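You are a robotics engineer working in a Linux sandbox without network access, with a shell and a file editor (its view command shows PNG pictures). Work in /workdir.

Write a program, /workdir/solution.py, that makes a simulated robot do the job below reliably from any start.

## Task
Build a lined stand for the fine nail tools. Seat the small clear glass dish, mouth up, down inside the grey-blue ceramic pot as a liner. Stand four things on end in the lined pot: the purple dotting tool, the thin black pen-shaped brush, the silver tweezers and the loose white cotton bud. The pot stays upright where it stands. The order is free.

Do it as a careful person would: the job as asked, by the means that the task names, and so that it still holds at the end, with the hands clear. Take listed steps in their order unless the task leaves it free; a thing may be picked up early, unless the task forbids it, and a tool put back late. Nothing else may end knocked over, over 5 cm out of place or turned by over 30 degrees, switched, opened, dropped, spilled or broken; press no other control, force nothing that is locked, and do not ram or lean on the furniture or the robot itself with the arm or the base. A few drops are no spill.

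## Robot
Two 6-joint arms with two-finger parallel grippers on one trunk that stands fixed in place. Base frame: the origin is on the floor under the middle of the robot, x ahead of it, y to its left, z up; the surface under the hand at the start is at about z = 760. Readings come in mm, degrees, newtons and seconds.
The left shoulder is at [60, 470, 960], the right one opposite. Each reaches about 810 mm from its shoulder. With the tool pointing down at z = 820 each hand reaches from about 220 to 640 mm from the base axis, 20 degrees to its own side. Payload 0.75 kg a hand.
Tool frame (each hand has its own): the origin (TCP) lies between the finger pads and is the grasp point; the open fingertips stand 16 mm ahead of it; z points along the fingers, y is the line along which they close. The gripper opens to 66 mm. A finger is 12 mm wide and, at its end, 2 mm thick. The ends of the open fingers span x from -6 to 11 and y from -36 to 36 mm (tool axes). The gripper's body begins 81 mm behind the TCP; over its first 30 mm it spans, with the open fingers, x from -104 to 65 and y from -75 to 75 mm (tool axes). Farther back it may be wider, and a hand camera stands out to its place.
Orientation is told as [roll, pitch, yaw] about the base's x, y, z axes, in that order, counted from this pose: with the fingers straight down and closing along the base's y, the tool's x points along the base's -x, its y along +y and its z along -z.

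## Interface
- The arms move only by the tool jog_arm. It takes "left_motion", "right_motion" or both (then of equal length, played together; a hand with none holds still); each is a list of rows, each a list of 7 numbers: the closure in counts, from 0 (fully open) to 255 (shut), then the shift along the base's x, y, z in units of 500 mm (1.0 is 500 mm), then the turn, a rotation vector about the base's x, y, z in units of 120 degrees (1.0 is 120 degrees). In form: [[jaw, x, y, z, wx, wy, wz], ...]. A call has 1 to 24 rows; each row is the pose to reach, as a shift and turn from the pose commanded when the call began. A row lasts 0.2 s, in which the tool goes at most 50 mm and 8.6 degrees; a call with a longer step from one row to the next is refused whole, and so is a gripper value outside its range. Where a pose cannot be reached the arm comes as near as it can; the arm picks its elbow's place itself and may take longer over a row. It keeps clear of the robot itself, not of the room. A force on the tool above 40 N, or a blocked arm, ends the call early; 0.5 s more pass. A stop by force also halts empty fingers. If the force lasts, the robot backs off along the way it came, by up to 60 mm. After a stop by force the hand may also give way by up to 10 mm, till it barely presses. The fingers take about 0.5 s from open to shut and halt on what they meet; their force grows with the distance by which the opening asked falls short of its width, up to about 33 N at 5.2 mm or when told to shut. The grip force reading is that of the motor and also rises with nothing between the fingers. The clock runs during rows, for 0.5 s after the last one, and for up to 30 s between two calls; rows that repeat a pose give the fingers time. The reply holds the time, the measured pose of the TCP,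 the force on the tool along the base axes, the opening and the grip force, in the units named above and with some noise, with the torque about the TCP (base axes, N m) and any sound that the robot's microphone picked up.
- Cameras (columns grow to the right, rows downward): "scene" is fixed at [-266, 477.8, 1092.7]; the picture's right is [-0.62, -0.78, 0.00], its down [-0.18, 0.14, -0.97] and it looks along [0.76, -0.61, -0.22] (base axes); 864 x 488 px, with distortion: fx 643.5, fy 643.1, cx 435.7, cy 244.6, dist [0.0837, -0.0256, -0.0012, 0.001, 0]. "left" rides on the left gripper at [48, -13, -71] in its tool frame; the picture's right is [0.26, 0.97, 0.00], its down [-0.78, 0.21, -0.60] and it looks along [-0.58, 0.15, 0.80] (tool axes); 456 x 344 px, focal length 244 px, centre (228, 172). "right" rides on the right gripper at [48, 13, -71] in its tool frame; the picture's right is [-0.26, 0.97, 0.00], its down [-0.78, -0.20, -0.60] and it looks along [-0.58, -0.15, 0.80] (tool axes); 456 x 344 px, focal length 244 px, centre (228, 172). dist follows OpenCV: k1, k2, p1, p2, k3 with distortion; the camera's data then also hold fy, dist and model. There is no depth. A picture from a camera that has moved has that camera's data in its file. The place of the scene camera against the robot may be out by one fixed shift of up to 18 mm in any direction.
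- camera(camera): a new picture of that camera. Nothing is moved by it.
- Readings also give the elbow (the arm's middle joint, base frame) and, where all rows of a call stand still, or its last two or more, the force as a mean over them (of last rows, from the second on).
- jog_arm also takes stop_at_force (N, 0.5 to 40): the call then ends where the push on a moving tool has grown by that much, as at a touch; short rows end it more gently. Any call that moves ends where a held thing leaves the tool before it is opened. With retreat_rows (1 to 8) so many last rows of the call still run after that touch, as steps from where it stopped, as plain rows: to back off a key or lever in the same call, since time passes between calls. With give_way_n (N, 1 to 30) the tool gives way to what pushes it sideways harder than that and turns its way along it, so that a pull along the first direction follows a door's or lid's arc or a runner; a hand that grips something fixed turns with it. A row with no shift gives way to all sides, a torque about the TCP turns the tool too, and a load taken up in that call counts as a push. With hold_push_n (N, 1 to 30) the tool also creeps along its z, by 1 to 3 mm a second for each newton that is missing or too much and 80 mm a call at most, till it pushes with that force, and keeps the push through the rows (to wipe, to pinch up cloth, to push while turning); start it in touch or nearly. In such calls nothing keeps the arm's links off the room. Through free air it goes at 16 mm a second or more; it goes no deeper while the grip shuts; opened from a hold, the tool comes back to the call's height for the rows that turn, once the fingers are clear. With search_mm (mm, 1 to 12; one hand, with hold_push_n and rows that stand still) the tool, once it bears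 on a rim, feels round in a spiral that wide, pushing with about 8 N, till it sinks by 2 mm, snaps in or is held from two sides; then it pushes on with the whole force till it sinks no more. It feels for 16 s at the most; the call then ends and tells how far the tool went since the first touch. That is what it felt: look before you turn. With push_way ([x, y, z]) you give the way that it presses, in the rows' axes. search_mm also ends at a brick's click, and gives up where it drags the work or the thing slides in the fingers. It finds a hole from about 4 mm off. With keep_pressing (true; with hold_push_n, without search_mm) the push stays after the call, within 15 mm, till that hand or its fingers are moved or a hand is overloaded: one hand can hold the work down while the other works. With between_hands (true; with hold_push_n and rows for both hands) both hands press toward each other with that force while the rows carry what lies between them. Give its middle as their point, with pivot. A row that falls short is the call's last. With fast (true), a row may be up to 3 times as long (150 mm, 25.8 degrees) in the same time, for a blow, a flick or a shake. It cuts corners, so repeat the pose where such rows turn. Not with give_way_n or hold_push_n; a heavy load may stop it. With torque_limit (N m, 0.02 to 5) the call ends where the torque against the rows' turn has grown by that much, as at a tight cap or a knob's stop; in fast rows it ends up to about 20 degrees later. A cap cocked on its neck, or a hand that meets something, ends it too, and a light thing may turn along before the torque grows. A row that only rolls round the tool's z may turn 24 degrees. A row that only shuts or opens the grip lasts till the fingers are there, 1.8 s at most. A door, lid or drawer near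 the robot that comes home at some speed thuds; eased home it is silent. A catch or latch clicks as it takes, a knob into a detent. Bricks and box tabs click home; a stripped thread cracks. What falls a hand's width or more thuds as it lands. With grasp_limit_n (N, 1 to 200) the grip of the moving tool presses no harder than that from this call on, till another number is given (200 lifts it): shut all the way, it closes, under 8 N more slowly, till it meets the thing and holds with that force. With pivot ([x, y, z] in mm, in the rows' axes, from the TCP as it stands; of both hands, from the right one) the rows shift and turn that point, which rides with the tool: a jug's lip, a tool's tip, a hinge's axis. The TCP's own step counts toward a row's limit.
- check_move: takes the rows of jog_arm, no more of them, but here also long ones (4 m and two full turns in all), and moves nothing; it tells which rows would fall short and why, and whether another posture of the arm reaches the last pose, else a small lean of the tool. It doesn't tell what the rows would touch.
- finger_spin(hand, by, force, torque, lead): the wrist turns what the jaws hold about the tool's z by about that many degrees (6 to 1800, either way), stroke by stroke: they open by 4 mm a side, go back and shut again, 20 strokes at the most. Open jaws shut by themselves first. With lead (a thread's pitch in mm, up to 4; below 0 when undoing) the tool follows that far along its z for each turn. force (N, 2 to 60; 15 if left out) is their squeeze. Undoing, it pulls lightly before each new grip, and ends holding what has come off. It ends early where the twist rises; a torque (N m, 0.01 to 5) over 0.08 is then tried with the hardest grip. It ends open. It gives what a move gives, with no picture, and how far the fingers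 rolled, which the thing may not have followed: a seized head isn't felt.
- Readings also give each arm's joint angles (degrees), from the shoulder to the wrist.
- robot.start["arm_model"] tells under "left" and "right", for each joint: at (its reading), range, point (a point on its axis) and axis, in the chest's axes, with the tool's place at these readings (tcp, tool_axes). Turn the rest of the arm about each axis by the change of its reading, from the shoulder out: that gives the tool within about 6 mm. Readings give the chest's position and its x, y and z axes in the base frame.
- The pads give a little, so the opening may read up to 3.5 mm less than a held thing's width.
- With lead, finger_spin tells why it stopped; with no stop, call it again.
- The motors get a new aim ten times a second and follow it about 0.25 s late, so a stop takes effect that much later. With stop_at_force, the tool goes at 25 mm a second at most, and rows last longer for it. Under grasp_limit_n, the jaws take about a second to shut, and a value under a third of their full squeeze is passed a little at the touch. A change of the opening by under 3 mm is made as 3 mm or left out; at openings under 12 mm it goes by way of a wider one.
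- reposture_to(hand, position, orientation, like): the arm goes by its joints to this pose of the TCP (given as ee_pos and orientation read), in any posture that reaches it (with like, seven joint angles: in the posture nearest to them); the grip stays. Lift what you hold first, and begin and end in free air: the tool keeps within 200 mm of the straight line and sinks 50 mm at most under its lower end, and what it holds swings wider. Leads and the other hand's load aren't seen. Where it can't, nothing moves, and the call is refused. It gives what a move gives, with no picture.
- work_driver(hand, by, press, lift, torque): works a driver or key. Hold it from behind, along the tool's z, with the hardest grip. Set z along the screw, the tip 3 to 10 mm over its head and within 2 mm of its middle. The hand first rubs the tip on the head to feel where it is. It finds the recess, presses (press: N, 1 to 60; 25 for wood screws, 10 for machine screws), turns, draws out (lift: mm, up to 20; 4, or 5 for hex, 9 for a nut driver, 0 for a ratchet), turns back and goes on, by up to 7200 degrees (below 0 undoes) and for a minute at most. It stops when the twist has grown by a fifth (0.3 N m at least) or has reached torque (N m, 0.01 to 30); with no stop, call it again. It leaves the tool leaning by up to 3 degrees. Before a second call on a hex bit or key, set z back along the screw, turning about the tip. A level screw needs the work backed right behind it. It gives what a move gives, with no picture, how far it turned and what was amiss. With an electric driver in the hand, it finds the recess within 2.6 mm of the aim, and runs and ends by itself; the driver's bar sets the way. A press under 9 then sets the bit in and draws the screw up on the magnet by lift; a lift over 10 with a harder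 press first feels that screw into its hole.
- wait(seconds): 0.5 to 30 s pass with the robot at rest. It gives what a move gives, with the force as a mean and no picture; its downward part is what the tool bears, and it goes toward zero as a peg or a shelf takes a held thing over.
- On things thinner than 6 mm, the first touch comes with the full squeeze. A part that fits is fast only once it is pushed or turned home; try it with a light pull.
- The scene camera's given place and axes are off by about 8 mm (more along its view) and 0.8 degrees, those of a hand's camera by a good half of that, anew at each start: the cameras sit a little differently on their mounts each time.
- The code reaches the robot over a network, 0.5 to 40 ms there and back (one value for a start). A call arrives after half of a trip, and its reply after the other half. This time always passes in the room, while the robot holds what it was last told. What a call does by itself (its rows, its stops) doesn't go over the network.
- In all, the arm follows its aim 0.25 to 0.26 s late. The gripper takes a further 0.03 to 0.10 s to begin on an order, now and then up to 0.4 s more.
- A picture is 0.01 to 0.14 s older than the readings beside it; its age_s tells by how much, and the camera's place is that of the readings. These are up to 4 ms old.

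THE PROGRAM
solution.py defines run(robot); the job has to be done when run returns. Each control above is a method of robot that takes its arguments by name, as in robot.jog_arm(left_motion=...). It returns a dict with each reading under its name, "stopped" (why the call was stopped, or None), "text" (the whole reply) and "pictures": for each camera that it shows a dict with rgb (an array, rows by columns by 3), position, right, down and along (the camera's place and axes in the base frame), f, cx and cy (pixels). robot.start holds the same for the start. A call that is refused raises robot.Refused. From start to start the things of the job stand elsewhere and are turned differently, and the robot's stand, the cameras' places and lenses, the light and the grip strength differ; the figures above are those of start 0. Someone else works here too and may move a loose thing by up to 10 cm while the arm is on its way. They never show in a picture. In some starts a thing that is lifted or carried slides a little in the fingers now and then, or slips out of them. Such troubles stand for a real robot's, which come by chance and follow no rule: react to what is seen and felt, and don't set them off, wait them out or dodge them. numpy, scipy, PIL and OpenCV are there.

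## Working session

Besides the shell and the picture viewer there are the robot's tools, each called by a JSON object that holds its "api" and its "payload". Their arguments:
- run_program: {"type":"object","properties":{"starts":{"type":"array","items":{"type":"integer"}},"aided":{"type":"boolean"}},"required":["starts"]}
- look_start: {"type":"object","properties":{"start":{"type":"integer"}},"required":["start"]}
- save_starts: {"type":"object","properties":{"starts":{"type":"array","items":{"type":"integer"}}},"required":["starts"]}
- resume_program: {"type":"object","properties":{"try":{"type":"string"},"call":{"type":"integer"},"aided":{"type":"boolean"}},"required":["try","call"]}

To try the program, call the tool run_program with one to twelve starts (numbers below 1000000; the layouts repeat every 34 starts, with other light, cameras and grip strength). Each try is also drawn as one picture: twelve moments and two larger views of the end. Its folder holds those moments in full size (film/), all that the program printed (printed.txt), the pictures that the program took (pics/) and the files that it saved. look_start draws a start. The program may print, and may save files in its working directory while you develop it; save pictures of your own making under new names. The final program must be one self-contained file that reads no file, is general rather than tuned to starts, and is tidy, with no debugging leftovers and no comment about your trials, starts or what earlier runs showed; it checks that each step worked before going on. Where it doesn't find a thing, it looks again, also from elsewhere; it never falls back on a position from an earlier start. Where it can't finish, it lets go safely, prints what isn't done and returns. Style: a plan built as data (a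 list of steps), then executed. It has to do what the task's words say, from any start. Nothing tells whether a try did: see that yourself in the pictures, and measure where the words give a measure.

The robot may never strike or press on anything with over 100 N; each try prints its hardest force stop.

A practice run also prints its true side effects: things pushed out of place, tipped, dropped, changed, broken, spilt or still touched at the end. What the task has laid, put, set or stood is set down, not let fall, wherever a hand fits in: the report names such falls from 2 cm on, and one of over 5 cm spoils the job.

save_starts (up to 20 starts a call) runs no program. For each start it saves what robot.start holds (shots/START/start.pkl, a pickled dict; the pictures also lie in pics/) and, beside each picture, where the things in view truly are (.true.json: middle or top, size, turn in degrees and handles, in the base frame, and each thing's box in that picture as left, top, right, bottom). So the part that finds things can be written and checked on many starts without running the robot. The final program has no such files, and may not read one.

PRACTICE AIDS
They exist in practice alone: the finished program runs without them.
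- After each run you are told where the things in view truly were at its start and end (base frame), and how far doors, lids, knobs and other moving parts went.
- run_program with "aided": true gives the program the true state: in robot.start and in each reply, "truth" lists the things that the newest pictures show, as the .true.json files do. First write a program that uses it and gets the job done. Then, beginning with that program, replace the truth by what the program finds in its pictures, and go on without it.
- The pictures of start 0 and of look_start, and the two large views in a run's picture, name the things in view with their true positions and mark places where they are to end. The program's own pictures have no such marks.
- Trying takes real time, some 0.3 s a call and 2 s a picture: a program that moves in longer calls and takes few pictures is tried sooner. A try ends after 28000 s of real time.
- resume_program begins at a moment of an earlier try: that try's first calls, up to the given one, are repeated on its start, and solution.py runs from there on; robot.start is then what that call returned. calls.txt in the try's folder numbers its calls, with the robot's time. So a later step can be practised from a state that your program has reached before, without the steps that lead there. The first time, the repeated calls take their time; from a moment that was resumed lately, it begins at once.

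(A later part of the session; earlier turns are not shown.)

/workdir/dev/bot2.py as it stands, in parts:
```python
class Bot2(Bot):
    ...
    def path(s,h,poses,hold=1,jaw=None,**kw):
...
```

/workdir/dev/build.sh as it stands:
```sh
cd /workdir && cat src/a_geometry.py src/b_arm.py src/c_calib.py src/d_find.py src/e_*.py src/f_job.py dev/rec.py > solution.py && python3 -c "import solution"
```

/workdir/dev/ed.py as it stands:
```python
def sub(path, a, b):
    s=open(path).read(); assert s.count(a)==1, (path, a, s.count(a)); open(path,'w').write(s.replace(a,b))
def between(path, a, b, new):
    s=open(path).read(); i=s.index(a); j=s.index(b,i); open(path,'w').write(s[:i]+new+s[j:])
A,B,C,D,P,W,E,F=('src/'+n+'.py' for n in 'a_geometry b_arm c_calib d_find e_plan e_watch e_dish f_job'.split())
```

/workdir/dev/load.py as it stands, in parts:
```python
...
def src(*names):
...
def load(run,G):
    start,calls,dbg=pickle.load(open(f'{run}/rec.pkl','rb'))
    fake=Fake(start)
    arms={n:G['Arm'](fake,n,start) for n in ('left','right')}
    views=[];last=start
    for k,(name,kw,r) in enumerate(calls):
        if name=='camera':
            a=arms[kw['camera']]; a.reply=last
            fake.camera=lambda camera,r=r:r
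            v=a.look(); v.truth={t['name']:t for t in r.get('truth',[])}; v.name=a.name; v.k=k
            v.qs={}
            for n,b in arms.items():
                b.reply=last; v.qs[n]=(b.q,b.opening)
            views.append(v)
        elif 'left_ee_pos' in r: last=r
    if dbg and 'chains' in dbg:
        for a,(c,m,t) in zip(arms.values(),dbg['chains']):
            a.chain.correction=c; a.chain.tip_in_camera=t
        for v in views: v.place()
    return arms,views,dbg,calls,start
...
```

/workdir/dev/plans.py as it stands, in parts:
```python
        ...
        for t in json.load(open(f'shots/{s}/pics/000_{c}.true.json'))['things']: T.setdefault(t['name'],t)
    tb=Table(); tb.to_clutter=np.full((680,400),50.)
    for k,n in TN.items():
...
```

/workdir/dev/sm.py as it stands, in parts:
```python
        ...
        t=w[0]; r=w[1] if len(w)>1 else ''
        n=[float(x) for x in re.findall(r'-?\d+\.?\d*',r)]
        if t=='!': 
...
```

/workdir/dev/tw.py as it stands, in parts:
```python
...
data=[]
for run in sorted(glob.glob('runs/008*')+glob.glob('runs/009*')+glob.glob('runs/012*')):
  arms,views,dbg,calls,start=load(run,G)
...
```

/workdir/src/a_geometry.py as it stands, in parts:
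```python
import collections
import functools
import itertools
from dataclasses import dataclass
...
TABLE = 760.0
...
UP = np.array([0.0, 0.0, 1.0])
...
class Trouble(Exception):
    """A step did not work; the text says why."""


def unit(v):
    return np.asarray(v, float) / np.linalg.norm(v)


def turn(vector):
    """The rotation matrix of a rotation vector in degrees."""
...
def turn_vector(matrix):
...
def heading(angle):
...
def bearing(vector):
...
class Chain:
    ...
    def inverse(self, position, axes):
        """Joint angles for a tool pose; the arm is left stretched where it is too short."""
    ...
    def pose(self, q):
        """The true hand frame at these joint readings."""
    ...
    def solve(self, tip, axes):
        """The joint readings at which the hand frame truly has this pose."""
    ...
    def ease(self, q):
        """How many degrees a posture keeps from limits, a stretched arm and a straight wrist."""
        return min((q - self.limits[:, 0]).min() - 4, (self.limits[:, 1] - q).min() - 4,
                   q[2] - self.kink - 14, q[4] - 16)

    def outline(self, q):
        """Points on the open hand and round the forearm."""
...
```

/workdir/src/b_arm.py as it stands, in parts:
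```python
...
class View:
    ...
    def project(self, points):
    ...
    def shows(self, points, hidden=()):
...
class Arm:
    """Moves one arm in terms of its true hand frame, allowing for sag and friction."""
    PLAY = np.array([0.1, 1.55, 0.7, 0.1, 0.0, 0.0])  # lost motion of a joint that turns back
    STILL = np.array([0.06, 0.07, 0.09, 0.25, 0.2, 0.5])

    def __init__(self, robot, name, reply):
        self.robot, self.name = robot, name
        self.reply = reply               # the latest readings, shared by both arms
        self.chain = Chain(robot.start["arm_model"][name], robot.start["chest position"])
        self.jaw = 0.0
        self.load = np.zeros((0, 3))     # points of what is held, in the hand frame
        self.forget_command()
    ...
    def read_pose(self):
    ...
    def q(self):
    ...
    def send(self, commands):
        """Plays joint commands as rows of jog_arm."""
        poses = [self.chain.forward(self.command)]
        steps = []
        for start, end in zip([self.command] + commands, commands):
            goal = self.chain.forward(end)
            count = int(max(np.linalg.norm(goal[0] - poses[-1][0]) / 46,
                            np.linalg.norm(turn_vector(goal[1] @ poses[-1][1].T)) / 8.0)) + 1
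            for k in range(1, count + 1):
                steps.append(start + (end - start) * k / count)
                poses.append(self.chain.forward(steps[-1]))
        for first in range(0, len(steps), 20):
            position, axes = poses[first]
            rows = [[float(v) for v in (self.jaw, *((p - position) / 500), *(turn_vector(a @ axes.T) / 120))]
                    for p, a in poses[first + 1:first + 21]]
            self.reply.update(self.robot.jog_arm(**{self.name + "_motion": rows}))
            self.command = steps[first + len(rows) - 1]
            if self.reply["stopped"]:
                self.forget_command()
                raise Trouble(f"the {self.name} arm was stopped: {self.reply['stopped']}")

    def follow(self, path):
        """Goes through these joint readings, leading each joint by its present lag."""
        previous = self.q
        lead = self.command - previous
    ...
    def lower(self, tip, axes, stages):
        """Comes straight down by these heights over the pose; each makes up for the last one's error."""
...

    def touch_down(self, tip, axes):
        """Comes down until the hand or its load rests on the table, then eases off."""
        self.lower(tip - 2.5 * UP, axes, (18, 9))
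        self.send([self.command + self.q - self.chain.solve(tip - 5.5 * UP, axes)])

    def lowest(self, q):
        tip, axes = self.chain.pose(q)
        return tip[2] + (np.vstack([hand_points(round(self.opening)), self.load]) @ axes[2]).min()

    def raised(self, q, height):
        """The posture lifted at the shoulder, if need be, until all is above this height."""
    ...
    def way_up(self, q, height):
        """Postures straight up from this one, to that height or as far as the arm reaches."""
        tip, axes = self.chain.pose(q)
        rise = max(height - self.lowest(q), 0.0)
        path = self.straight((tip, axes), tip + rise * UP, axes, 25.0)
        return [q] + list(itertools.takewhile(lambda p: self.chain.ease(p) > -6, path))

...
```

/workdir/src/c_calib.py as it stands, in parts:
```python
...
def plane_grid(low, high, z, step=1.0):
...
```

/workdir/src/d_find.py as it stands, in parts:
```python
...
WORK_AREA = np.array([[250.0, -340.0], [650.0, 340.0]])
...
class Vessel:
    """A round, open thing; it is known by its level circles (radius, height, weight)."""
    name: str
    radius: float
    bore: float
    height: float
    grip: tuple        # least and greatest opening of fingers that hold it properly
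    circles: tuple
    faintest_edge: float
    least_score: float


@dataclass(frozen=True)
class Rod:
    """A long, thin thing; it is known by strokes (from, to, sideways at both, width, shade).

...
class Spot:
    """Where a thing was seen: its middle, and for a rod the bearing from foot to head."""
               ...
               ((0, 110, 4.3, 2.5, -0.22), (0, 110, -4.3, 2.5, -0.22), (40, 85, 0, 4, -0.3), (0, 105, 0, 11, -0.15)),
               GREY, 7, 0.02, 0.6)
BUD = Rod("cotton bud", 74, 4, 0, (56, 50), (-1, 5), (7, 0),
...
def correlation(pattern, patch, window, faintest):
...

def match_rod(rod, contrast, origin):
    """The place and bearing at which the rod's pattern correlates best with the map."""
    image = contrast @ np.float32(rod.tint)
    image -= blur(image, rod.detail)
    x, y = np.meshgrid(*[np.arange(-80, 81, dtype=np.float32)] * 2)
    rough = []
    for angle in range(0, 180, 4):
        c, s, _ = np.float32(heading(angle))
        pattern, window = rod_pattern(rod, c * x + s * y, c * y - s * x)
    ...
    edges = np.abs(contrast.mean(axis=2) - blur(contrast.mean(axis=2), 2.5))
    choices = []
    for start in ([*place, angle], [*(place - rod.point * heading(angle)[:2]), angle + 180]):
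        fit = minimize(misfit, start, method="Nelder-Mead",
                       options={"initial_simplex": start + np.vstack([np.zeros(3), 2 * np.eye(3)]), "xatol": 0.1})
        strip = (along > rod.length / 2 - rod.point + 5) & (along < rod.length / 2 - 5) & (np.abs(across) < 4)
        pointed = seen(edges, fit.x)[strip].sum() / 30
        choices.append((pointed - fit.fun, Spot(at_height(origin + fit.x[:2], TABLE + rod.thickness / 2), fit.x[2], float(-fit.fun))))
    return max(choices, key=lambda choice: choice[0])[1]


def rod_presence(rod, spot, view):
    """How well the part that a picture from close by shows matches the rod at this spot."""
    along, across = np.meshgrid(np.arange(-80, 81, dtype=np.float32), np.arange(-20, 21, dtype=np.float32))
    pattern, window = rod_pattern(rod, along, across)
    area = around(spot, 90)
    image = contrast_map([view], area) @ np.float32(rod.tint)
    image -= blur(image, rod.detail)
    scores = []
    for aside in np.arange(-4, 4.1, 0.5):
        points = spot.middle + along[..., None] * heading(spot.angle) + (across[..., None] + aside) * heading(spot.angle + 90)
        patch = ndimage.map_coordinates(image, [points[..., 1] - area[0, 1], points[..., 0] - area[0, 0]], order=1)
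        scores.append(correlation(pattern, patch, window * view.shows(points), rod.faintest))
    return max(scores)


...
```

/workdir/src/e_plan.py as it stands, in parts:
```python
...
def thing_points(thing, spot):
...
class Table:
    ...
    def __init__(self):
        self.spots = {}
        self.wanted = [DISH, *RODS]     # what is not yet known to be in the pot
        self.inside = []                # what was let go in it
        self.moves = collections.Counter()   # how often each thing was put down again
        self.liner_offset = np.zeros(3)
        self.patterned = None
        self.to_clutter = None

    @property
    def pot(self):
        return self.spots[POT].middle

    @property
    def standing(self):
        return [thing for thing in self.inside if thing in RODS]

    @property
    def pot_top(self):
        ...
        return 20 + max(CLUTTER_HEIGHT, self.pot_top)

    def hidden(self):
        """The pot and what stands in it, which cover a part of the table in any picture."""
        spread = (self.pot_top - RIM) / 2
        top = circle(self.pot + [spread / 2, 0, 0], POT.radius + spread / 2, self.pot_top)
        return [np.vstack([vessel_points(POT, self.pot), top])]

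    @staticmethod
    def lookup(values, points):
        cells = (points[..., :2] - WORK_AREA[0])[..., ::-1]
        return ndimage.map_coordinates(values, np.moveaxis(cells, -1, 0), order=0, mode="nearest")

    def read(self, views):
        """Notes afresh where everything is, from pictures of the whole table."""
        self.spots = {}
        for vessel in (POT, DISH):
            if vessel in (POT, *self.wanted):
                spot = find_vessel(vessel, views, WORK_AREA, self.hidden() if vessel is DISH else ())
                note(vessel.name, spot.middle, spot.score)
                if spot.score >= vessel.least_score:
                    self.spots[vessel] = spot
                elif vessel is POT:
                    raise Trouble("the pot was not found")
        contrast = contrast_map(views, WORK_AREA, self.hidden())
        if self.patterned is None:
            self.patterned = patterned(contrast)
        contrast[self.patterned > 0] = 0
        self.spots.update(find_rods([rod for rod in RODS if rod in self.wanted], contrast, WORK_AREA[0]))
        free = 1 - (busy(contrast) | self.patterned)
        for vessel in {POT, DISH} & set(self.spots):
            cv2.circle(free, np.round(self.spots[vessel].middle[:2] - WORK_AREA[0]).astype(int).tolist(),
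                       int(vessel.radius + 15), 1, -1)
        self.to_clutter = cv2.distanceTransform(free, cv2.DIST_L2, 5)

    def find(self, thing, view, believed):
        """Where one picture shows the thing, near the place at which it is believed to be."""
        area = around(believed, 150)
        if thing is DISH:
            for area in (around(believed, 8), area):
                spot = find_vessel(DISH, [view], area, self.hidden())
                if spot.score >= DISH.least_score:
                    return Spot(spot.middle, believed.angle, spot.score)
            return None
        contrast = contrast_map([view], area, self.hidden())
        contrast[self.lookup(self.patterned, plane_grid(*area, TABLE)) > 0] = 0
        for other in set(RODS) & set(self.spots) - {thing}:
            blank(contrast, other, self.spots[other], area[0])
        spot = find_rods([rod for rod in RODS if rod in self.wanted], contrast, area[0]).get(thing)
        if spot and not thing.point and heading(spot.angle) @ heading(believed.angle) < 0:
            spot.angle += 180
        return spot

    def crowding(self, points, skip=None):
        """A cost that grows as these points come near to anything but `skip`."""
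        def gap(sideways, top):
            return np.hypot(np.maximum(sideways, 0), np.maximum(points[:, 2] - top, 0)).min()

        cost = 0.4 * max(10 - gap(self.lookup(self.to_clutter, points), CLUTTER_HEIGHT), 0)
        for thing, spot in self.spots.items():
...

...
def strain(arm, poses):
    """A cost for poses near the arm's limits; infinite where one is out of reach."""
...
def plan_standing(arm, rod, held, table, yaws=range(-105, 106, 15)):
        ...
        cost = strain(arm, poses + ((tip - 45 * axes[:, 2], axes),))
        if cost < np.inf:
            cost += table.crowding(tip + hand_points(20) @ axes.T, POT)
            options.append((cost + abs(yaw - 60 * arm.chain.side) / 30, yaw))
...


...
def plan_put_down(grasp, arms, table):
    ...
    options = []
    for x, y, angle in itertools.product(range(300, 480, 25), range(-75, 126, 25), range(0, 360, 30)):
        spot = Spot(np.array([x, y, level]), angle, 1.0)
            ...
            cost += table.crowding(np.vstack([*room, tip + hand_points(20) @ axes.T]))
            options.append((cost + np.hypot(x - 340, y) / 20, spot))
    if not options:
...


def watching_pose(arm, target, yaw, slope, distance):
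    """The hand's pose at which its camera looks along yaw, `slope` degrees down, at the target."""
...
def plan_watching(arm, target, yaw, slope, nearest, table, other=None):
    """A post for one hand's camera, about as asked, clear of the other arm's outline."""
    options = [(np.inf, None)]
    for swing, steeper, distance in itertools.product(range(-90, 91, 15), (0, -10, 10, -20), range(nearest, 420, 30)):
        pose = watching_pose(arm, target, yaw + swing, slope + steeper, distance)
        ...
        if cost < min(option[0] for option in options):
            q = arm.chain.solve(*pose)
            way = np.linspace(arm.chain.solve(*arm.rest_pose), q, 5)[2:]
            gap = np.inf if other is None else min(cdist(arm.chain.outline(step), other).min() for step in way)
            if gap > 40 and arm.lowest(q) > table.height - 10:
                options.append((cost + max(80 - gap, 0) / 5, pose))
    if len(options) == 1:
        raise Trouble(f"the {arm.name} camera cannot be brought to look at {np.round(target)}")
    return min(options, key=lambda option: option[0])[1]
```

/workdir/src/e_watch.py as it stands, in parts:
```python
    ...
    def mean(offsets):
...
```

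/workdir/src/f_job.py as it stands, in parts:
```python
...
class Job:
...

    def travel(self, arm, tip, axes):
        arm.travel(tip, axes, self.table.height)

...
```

```bash
cd /workdir; cat > /tmp/t.py <<'EOF'
import sys,time,glob; sys.path.insert(0,'dev')
from load import *
G=src('a_geometry','b_arm'); globals().update({k:v for k,v in G.items() if k[0]!='_'})
for run in ['runs/012_start4','runs/012_start5','runs/012_start13']:
  arms,views,dbg,calls,start=load(run,G)
  for kind,k,m in dbg['marks']:
    if kind=='close':
      v=[v for v in views if v.k==k][0]; d=m['middle']-v.origin; tip,ax=v.chain.pose(v.q)
      print(run[9:],k,v.name[0],m['thing'][:5],np.round(v.project(m['middle'])),round(np.linalg.norm(d)),'slope',round(np.degrees(np.arcsin(-unit(d)[2]))),'bear',round(bearing(d)),'yaw',round(bearing(-ax[:,0])),'pitch',round(np.degrees(np.arcsin(ax[2,0]))),np.round(v.q))
EOF
python /tmp/t.py
```

```text
start4 64 r glass [261. 114.] 177 slope 75 bear 7 yaw -1 pitch 9 [37. 32. 80.  6. 74. 33.]
start4 101 r glass [271.  92.] 173 slope 80 bear 23 yaw 0 pitch 11 [54. 48. 53.  8. 86. 50.]
start4 142 r cotto [272.  83.] 216 slope 74 bear -96 yaw -90 pitch 2 [ 45.  44.  53.   7.  86. 131.]
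start4 181 r tweez [125.  68.] 208 slope 74 bear -154 yaw -103 pitch -3 [ 43.  15. 103. -13.  58. 150.]
start4 225 r tweez [307.  44.] 176 slope 71 bear -26 yaw -62 pitch -3 [ 47.  12. 114.  -2.  56. 108.]
start4 228 r tweez [263. 109.] 209 slope 75 bear -109 yaw -106 pitch 9 [ 43.  11. 109.   9.  53. 141.]
start4 231 r tweez [237. 102.] 203 slope 73 bear -44 yaw -47 pitch 4 [ 45.  12. 110.   5.  54.  87.]
start4 269 l brush [203.  96.] 225 slope 76 bear 98 yaw 90 pitch 7 [ 45.  42.  54.   9.  80. 136.]
start4 310 l dotti [211.  96.] 272 slope 86 bear 112 yaw 93 pitch 17 [ 39.  40.  51.  14.  78. 132.]
start5 66 l glass [190. 135.] 157 slope 69 bear 0 yaw 0 pitch 9 [61. 47. 58.  8. 79. 62.]
start5 109 r cotto [260. 106.] 179 slope 73 bear -83 yaw -88 pitch 6 [ 61.  43.  66.   1.  67. 152.]
start5 148 r tweez [269. 120.] 228 slope 73 bear -103 yaw -109 pitch 9 [ 44.  39.  63.   4.  71. 155.]
start5 188 l brush [194. 110.] 226 slope 73 bear 85 yaw 90 pitch 6 [ 49.  13. 103.   6.  57. 140.]
start5 226 l dotti [202. 113.] 271 slope 74 bear 92 yaw 90 pitch 8 [ 45.  18.  87.   7.  67. 136.]
start13 65 r glass [247. 133.] 160 slope 62 bear 90 yaw 89 pitch 0 [ 40.  58.  36.   2.  87. -51.]
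start13 73 r glass [256. 111.] 173 slope 86 bear -179 yaw 160 pitch 19 [  51.   54.   42.  -20.   77. -107.]
start13 81 l glass [206. 101.] 159 slope 85 bear 140 yaw 169 pitch 17 [  61.   53.   46.  -18.   73. -121.]
start13 121 l cotto [202. 109.] 209 slope 74 bear 89 yaw 90 pitch 7 [ 52.  38.  67.   3.  71. 146.]
start13 159 r tweez [260. 106.] 196 slope 74 bear -64 yaw -68 pitch 7 [ 40.  25.  90.   7.  62. 104.]
start13 198 l brush [194. 104.] 229 slope 75 bear 82 yaw 90 pitch 7 [ 39.  15. 100.   4.  62. 130.]
start13 236 l dotti [202. 111.] 273 slope 75 bear 88 yaw 89 pitch 8 [ 37.  21.  82.   5.  73. 129.]
```

```bash
cd /workdir; cat > /tmp/t.py <<'EOF'
import sys,time,glob,re,collections; sys.path.insert(0,'dev')
from load import *
G=src('a_geometry','b_arm'); globals().update({k:v for k,v in G.items() if k[0]!='_'})
C=collections.Counter(); ex={}
for run in sorted(glob.glob('runs/012*')+glob.glob('runs/009*')):
  start,calls,dbg=pickle.load(open(f'{run}/rec.pkl','rb'))
  for k,(n,kw,r) in enumerate(calls):
    if n=='camera': continue
    for l in r['text'].splitlines():
      if not re.match(r'(left_|right_|time|chest)',l):
        key=re.sub(r'-?\d+\.?\d*','N',l)[:200]; C[key]+=1; ex.setdefault(key,[]).append(f'{run[14:]}:{k}')
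for k,v in C.most_common(): print(v,k,ex[k][:14])
run='runs/012_start4'
arms,views,dbg,calls,start=load(run,G); a=arms['right']; a.reply=start; pos,ax=a.read_pose()
for k,(n,kw,r) in enumerate(calls):
    if 'right_motion' in kw:
        m=kw['right_motion'][-1]; pos=pos+np.array(m[1:4])*500; ax=turn(np.array(m[4:])*120)@ax; a.reply=r
        if r['stopped']: pos,ax=a.read_pose()
        if 170<k<182 or 218<k<229: print(k,len(kw['right_motion']),np.round(a.chain.inverse(pos,ax)-a.q,1),np.round(a.q))
EOF
python /tmp/t.py
```

```text
1999 left joints allow a turn about the tool's z of: [N, N] ['29:1', '29:2', '29:4', '29:5', '29:7', '29:8', '29:10', '29:11', '29:13', '29:14', '29:16', '29:17', '29:19', '29:20']
1212 right joints allow a turn about the tool's z of: [N, N] ['29:0', '29:32', '29:33', '29:35', '29:36', '29:38', '29:39', '29:41', '29:42', '29:44', '29:45', '29:47', '29:48', '29:50']
363 stops so far: N, the hardest at N N ['31:242', '31:243', '31:244', '31:245', '31:246', '31:247', '31:248', '31:249', '31:251', '31:252', '31:253', '31:255', '31:256', '31:257']
2 stopped in row N (right hand): the force on the tool passed its limit at N N (the readings are from after the stop); the commanded pose is now the measured one ['33:160', '4:84']
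1 stopped in row N (left hand): the force on the tool passed its limit at N N (the readings are from after the stop); the commanded pose is now the measured one ['31:242']
1 right hand out of reach, approached as far as the arm can: row N (row N: the arm is stretched; short by N mm and N degrees) ['4:131']
171 3 [ -1.7 -10.1  10.7 -11.5   0.1  36.3] [  34.   51.   79.  125.   33. -133.]
172 8 [ -2.2 -11.7   8.  -13.7  -1.1  38.5] [  32.   42.   95.  128.   37. -138.]
173 5 [ -2.3 -11.5   5.6 -20.1  -0.6  45.6] [  31.   35.   95.  125.   28. -134.]
176 20 [-3.5 -9.1  6.5  5.6  8.7 20.5] [ 39.  23. 101.  49.  29.   4.]
177 20 [ -1.7 -14.1  12.9   4.2  -6.4  23.2] [ 43.  17. 102.  -5.  55. 127.]
178 7 [ -0.7 -14.4  12.8   0.6  -6.6  26.6] [ 43.  15. 103. -13.  57. 149.]
179 3 [ -0.7 -14.3  12.7   0.8  -7.   26. ] [ 43.  15. 103. -13.  58. 150.]
180 1 [ -0.8 -14.2  12.6   0.8  -7.   26. ] [ 43.  15. 103. -13.  58. 150.]
219 15 [  1.1 -12.1  15.4  -6.   -2.4  26.3] [ 30.  48.  34.  15. 101. -95.]
220 1 [  1.1 -12.2  15.5  -6.   -2.5  26.3] [ 30.  48.  34.  15. 101. -95.]
222 20 [-2.7 -8.7  5.5  5.5  5.2 22.6] [42. 22. 90.  1. 66. 27.]
223 15 [ -2.5 -13.4  10.8   6.   -3.5  21.5] [ 47.  12. 114.  -2.  56. 108.]
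224 1 [ -2.5 -13.3  10.8   6.   -3.5  21.5] [ 47.  12. 114.  -2.  56. 108.]
226 11 [ -0.9 -12.4  11.9   2.6  -6.7  25.1] [ 43.  11. 109.   9.  53. 142.]
227 1 [ -0.9 -12.5  12.    2.6  -6.7  25.1] [ 43.  11. 109.   9.  53. 142.]
```

```bash
cd /workdir; cat > /tmp/t.py <<'EOF'
import sys,time,glob,re,collections; sys.path.insert(0,'dev')
from load import *
G=src('a_geometry','b_arm'); globals().update({k:v for k,v in G.items() if k[0]!='_'})
run='runs/012_start4'
arms,views,dbg,calls,start=load(run,G); a=arms['right']; a.reply=start; pos,ax=a.read_pose()
print([l for l in calls[131][2]['text'].splitlines() if 'reach' in l], calls[131][2].keys(), a.chain.limits)
for k,(n,kw,r) in enumerate(calls):
    if 'right_motion' in kw:
        if k==131:
            for m in kw['right_motion'][:14]: print(np.round(a.chain.inverse(pos+np.array(m[1:4])*500,turn(np.array(m[4:])*120)@ax),1))
        m=kw['right_motion'][-1]; pos=pos+np.array(m[1:4])*500; ax=turn(np.array(m[4:])*120)@ax; a.reply=r
        if r['stopped']: pos,ax=a.read_pose()
        if 128<k<134: print(k,len(kw['right_motion']),np.round(a.chain.inverse(pos,ax)-a.q,1),np.round(a.q),np.round(a.pose[0]))
EOF
python /tmp/t.py
```

```text
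['right hand out of reach, approached as far as the arm can: row 15 (row 15: the arm is stretched; short by 6.0 mm and 3.0 degrees)'] dict_keys(['stopped', 'text', 'time', 'left_ee_pos', 'left_orientation', 'left_ft_force', 'left_wrist_torque', 'left_grip_width', 'left_gripper_force', 'left_joint angles', 'left_elbow', 'right_ee_pos', 'right_orientation', 'right_ft_force', 'right_wrist_torque', 'right_grip_width', 'right_gripper_force', 'right_joint angles', 'right_elbow', 'right hand out of reach, approached as far as the arm can', "right joints allow a turn about the tool's z of", 'chest position', 'chest axes', 'stops so far', 'truth', 'pictures']) [[-175.  175.]
 [-104.   70.]
 [   2.  178.]
 [-175.  175.]
 [-105.  126.]
 [-175.  175.]]
129 14 [-0.1 -1.9  0.1  0.1  0.1  0.1] [ 42.  58.  32.   4.  61. -97.] [561.   0. 875.]
[ 42.4  56.3  32.1   4.3  61.4 -96.6]
[ 42.4  56.3  32.1   4.3  61.4 -96.6]
[ 42.6  55.4  31.9   4.   63.8 -90.4]
[ 42.7  54.5  31.7   3.6  66.1 -84.2]
[ 42.8  53.6  31.5   3.3  68.5 -78.1]
[ 42.9  52.7  31.3   3.   70.9 -71.9]
[ 43.   51.8  31.1   2.7  73.3 -65.7]
[ 43.2  50.9  30.9   2.4  75.7 -59.5]
[ 43.3  50.   30.7   2.1  78.  -53.3]
[ 43.4  49.2  30.5   1.8  80.4 -47.1]
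[ 43.5  48.3  30.3   1.5  82.8 -40.9]
[ 43.6  47.4  30.1   1.2  85.2 -34.8]
[ 43.7  46.5  29.9   0.9  87.5 -28.6]
[ 43.8  45.6  29.7   0.5  89.9 -22.4]
131 20 [  0.  -11.4  12.3   0.4   3.1  27.7] [ 44.  52.  16.  -1.  99. -19.] [490. -60. 992.]
132 2 [ -0.  -11.7  13.    0.4   2.7  27.7] [ 44.  53.  16.  -1.  99. -19.] [490. -60. 992.]
133 3 [ -0.1 -11.7  13.2   0.7   2.6  27.6] [ 45.  53.  15.  -2.  99. -19.] [490. -59. 993.]
```

```bash
cd /workdir; cat >> /tmp/t.py <<'EOF'
print()
for k in (124,129,131,133):
    a.reply=calls[k][2]; print(k,a.reply['right_joint angles'],np.round(a.q,1),a.reply['time'])
m=calls[131][1]['right_motion']; print(np.round(np.array(m)[[0,5,10,13,14,15,19],1:]*[500,500,500,120,120,120],1))
a.reply=calls[129][2]; p0,a0=a.read_pose(); a.reply=calls[131][2]; p1,a1=a.read_pose(); print(np.round(p1-p0,1),np.round(turn_vector(a1@a0.T),1))
EOF
python /tmp/t.py | tail -14
```

```text
133 3 [ -0.1 -11.7  13.2   0.7   2.6  27.6] [ 45.  53.  15.  -2.  99. -19.] [490. -59. 993.]

124 [42.4, 57.6, 0.0, 40.5, 4.3, 52.9, -97.0] [ 42.3  57.4  40.8   4.4  52.8 -97.1] 218.6
129 [42.5, 58.3, 0.0, 31.9, 4.1, 61.3, -96.6] [ 42.4  58.2  32.1   4.2  61.3 -96.7] 225.9
131 [44.4, 53.3, 0.0, 14.9, -1.4, 99.5, -19.2] [ 44.4  52.5  16.4  -1.4  98.7 -19.2] 234.0
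133 [44.5, 53.3, 0.0, 14.4, -1.7, 99.7, -19.2] [ 44.5  52.8  15.5  -1.7  99.2 -19.1] 236.4
[[  0.    0.    0.    0.    0.    0. ]
 [-20.8 -14.7  31.9   3.1  11.7 -20.8]
 [-48.3 -38.6  72.8   5.9  23.5 -48.8]
 [-66.2 -55.1  97.9   7.4  28.8 -66.5]
 [-72.3 -60.9 106.3   7.9  30.3 -72.6]
 [-78.6 -66.9 114.8   8.5  31.6 -78.7]
 [-98.2 -85.7 140.3  10.2  34.3 -97.3]]
[-64.  -55.3 117.4] [  5.9  26.4 -70.8]
```

```bash
cd /workdir; python - <<'EOF'
exec(open('dev/ed.py').read())
sub(A,'''    """A step did not work; the text says why."""
''','''    """A step did not work; the text says why."""


class FellShort(Trouble):
    """An arm gave up a move part of the way."""
''')
sub(A,"q[2] - self.kink - 14, q[4] - 16)","(q[2] - self.kink - 16) / 1.5, q[4] - 16)")
sub(B,'''            self.reply.update(self.robot.jog_arm(''','''            lag = self.command - self.q
            self.reply.update(self.robot.jog_arm(''')
sub(B,'''{self.reply['stopped']}")
''','''{self.reply['stopped']}")
            if "as far as the arm can" in self.reply["text"] or np.abs(self.command - self.q - lag).max() > 9:
                self.command = self.q + lag
                raise FellShort(f"the {self.name} arm fell short of its aim")
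''')
between(B,'    def touch_down(','    def lowest(','''    def touch_down(self, tip, axes):
        """Comes down until the hand or its load rests on the table, then eases off."""
        self.lower(tip - 2.5 * UP, axes, (18, 9))
        self.send([self.command + self.q - self.chain.solve(tip - 2.5 * UP, axes)])
        push = self.reply[self.name + "_ft_force"][2]
        if push > 7:
            self.send([self.command - [0, min(push - 5, 8) / self.STIFFNESS, 0, 0, 0, 0]])

''')
sub(B,"    STILL = np","    STIFFNESS = 13.0                                  # newtons at the hand per degree at the shoulder\n    STILL = np")
sub(B,"self.chain.ease(p) > -6","self.chain.ease(p) > -2")
between(B,'    def travel(','    @property\n    def rest_pose','''    def way_over(self, goal, height):
        """Postures up from here, over everything lower than `height`, and down to the goal."""
        up, down = self.way_up(self.q, height), self.way_up(goal, height)[::-1]
        change = down[0] - up[-1]
        count = int(max(np.abs(change[:3]).max() / 4, np.linalg.norm(change[3:]) / 7)) + 1
        return up[1:] + [self.raised(up[-1] + change * k / count, height) for k in range(count + 1)] + down

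    def travel(self, tip, axes, height):
        goal = self.chain.solve(np.asarray(tip, float), axes)
        for _ in range(3 if self.chain.ease(goal) > -4 else 0):
            with contextlib.suppress(FellShort):
                return self.follow(self.way_over(goal, height))
        raise Trouble(f"the {self.name} hand cannot reach {np.round(tip)}")

''')
sub(A,"import functools\n","import contextlib\nimport functools\n")

# watching: wider fallbacks
between(P,"    for swing, steeper, distance in itertools.product(range(-90, 91, 15)","            q = arm.chain.solve(*pose)",'''    for swing, steeper, distance in itertools.product(range(-135, 136, 15), (0, -10, 10, -20, -30, -40), range(nearest, 420, 30)):
        cost = (swing / 25) ** 2 + (steeper / 10) ** 2 + distance / 30
        if slope + steeper < 20 or cost > options[-1][0]:
            continue
        pose = watching_pose(arm, target, yaw + swing, slope + steeper, distance)
        cost += strain(arm, [pose])
        if cost < options[-1][0]:
''')
sub(P,'''            if gap > 40 and arm.lowest(q) > table.height - 10:
                options.append((cost + max(80 - gap, 0) / 5, pose))
''','''            if gap > 40 and arm.lowest(q) > table.height - 10:
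                options.append((cost + max(80 - gap, 0) / 5, pose))
                options.sort(key=lambda option: -option[0])
''')
EOF
grep -n "def plan_watching" -A 22 src/e_plan.py
```

```text
332:def plan_watching(arm, target, yaw, slope, nearest, table, other=None):
333-    """A post for one hand's camera, about as asked, clear of the other arm's outline."""
334-    options = [(np.inf, None)]
335-    for swing, steeper, distance in itertools.product(range(-135, 136, 15), (0, -10, 10, -20, -30, -40), range(nearest, 420, 30)):
336-        cost = (swing / 25) ** 2 + (steeper / 10) ** 2 + distance / 30
337-        if slope + steeper < 20 or cost > options[-1][0]:
338-            continue
339-        pose = watching_pose(arm, target, yaw + swing, slope + steeper, distance)
340-        cost += strain(arm, [pose])
341-        if cost < options[-1][0]:
342-            q = arm.chain.solve(*pose)
343-            way = np.linspace(arm.chain.solve(*arm.rest_pose), q, 5)[2:]
344-            gap = np.inf if other is None else min(cdist(arm.chain.outline(step), other).min() for step in way)
345-            if gap > 40 and arm.lowest(q) > table.height - 10:
346-                options.append((cost + max(80 - gap, 0) / 5, pose))
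347-                options.sort(key=lambda option: -option[0])
348-    if len(options) == 1:
349-        raise Trouble(f"the {arm.name} camera cannot be brought to look at {np.round(target)}")
350-    return min(options, key=lambda option: option[0])[1]
351-
352-
```

```bash
cd /workdir; python - <<'EOF'
exec(open('dev/ed.py').read())
s=open(P).read(); i=s.index('def plan_watching(')
open(P,'w').write(s[:i]+'''def plan_watching(arm, target, yaw, slope, nearest, table, other=None):
    """A post for one hand's camera, about as asked, clear of the other arm's outline."""
    least, best = np.inf, None
    for swing, steeper, distance in itertools.product(range(-135, 136, 15), (0, -10, 10, -20, -30, -40),
                                                      range(nearest, 420, 30)):
        cost = (swing / 25) ** 2 + (steeper / 10) ** 2 + distance / 30
        if slope + steeper < 10 or cost > least:
            continue
        pose = watching_pose(arm, target, yaw + swing, slope + steeper, distance)
        cost += strain(arm, [pose])
        q = arm.chain.solve(*pose)
        if cost > least or cost == np.inf or arm.lowest(q) < table.height - 10:
            continue
        way = np.linspace(arm.chain.solve(*arm.rest_pose), q, 5)[2:]
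        gap = np.inf if other is None else min(cdist(arm.chain.outline(step), other).min() for step in way)
        cost += max(80 - gap, 0) / 5
        if gap > 40 and cost < least:
            least, best = cost, pose
    if best is None:
        raise Trouble(f"the {arm.name} camera cannot be brought to look at {np.round(target)}")
    return best
''')
sub(P,"        self.patterned = None\n","        self.front = np.inf                  # the least x at which anything was seen to lie\n        self.patterned = None\n")
sub(P,"        free = 1 - (busy","        self.front = min(self.front, *(thing_points(*entry)[:, 0].min() for entry in self.spots.items()))\n        free = 1 - (busy")
sub(P,"range(300, 480, 25), range(-75","range(300, 560, 25), range(-75")
sub(P,'''        if cost < np.inf:
            room =''','''        if cost < np.inf and thing_points(thing, spot)[:, 0].min() > table.front - 5:
            room =''')
sub(P,"np.hypot(x - 340, y) / 20","np.hypot(x - table.front - 30, y) / 20")

# shiny rods
sub(D,"    least_score: float\n\n\n@dataclass\nclass Spot","    least_score: float\n    shiny: bool = False\n\n\n@dataclass\nclass Spot")
sub(D,"GREY, 7, 0.02, 0.6)","GREY, 7, 0.02, 0.55, shiny=True)")
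sub(D,'''    return max(choices, key=lambda choice: choice[0])[1]
''','''    spot = max(choices, key=lambda choice: choice[0])[1]
    return centred_on_detail(rod, spot, contrast, origin) if rod.shiny else spot
''')
sub(D,'''def match_rod(''','''def strip_points(spot, along, across):
    return spot.middle + along[..., None] * heading(spot.angle) + across[..., None] * heading(spot.angle + 90)


def look_up(values, origin, points, order=1):
    """A map's values at these points of the table."""
    return ndimage.map_coordinates(values, [points[..., 1] - origin[1], points[..., 0] - origin[0]],
                                   order=order, mode="nearest")


def centred_on_detail(rod, spot, contrast, origin):
    """Slides a rod whose parts may look dark or bright along its line, to cover the most detail."""
    strip = look_up(contrast.mean(axis=2), origin, strip_points(spot, *np.meshgrid(np.arange(-100, 101), np.arange(-10, 11))))
    strip = ndimage.uniform_filter1d(strip, 5, axis=1)
    detail = np.abs(strip - ndimage.gaussian_filter1d(strip, 2, axis=0))[3:-3].max(axis=0)
    middle = 70 + np.argmax(np.convolve(np.log(detail + 0.01), np.ones(rod.length + 1), "same")[70:131])
    foot, head = strip[8:13, middle - 52:middle - 25], strip[8:13, middle + 25:middle + 52]
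    return Spot(spot.middle + (middle - 100) * heading(spot.angle), spot.angle + 180 * (foot.mean() > head.mean()), spot.score)


def match_rod(''')
between(D,"        points = spot.middle + along[..., None] * heading(spot.angle) + (across","    return max(scores)",'''        points = strip_points(spot, along, across + aside)
        scores.append(correlation(pattern, look_up(image, area[0], points), window * view.shows(points), rod.faintest))
''')
between(P,"    @staticmethod\n    def lookup","    def read(","")
sub(P,"self.lookup(self.patterned, plane_grid(*area, TABLE))","look_up(self.patterned, WORK_AREA[0], plane_grid(*area, TABLE), 0)")
sub(P,"self.lookup(self.to_clutter, points)","look_up(self.to_clutter, WORK_AREA[0], points)")
EOF
sed -i 's/tb=Table(); /tb=Table(); tb.front=T["cotton bud"]["centre"][0] if "cotton bud" in T else 340; /' dev/plans.py
python dev/plans.py $(seq 0 33) > /tmp/plans.txt; grep -E "RELAY|!!" /tmp/plans.txt | cut -c1-170; grep -E "^(4|9|18) " /tmp/plans.txt; sh dev/build.sh
```

```text
12 gl r0 RELAY l True d25 @371|co l0 y-60 w89@251|tw l4 y-15 w89@251|br l0 y15 w74@311|do l0 L268 y0 w89@251 5s
27 gl r0 RELAY l True d26 @341|co l0 y-60 w89@251|tw r2 y60 w90@248|br l0 y15 w74@311|do l0 L268 y-15 w104@251 5s
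29 gl r0 RELAY l True d26 @341|co l0 y-60 w89@251|tw r0 y30 w105@248|br l0 y15 w74@311|do l10 r-20 L268 y-15 w104@251 4s
4 gl r0 d19 @248|co r0 y60 w90@248|tw r1 y15 w90@278|br l0 y-15 w104@251|do l0 L268 y-15 w104@251 3s
9 gl l0 d26 @281|co l0 y-60 w89@251|tw r0 y75 w90@248|br l0 y15 w74@311|do l4 L268 y-15 w104@251 2s
18 gl r0 d26 @338|co l0 y-60 w89@251|tw r0 y0 w90@278|br l0 y0 w89@281|do l0 L268 y-15 w104@251 3s
```

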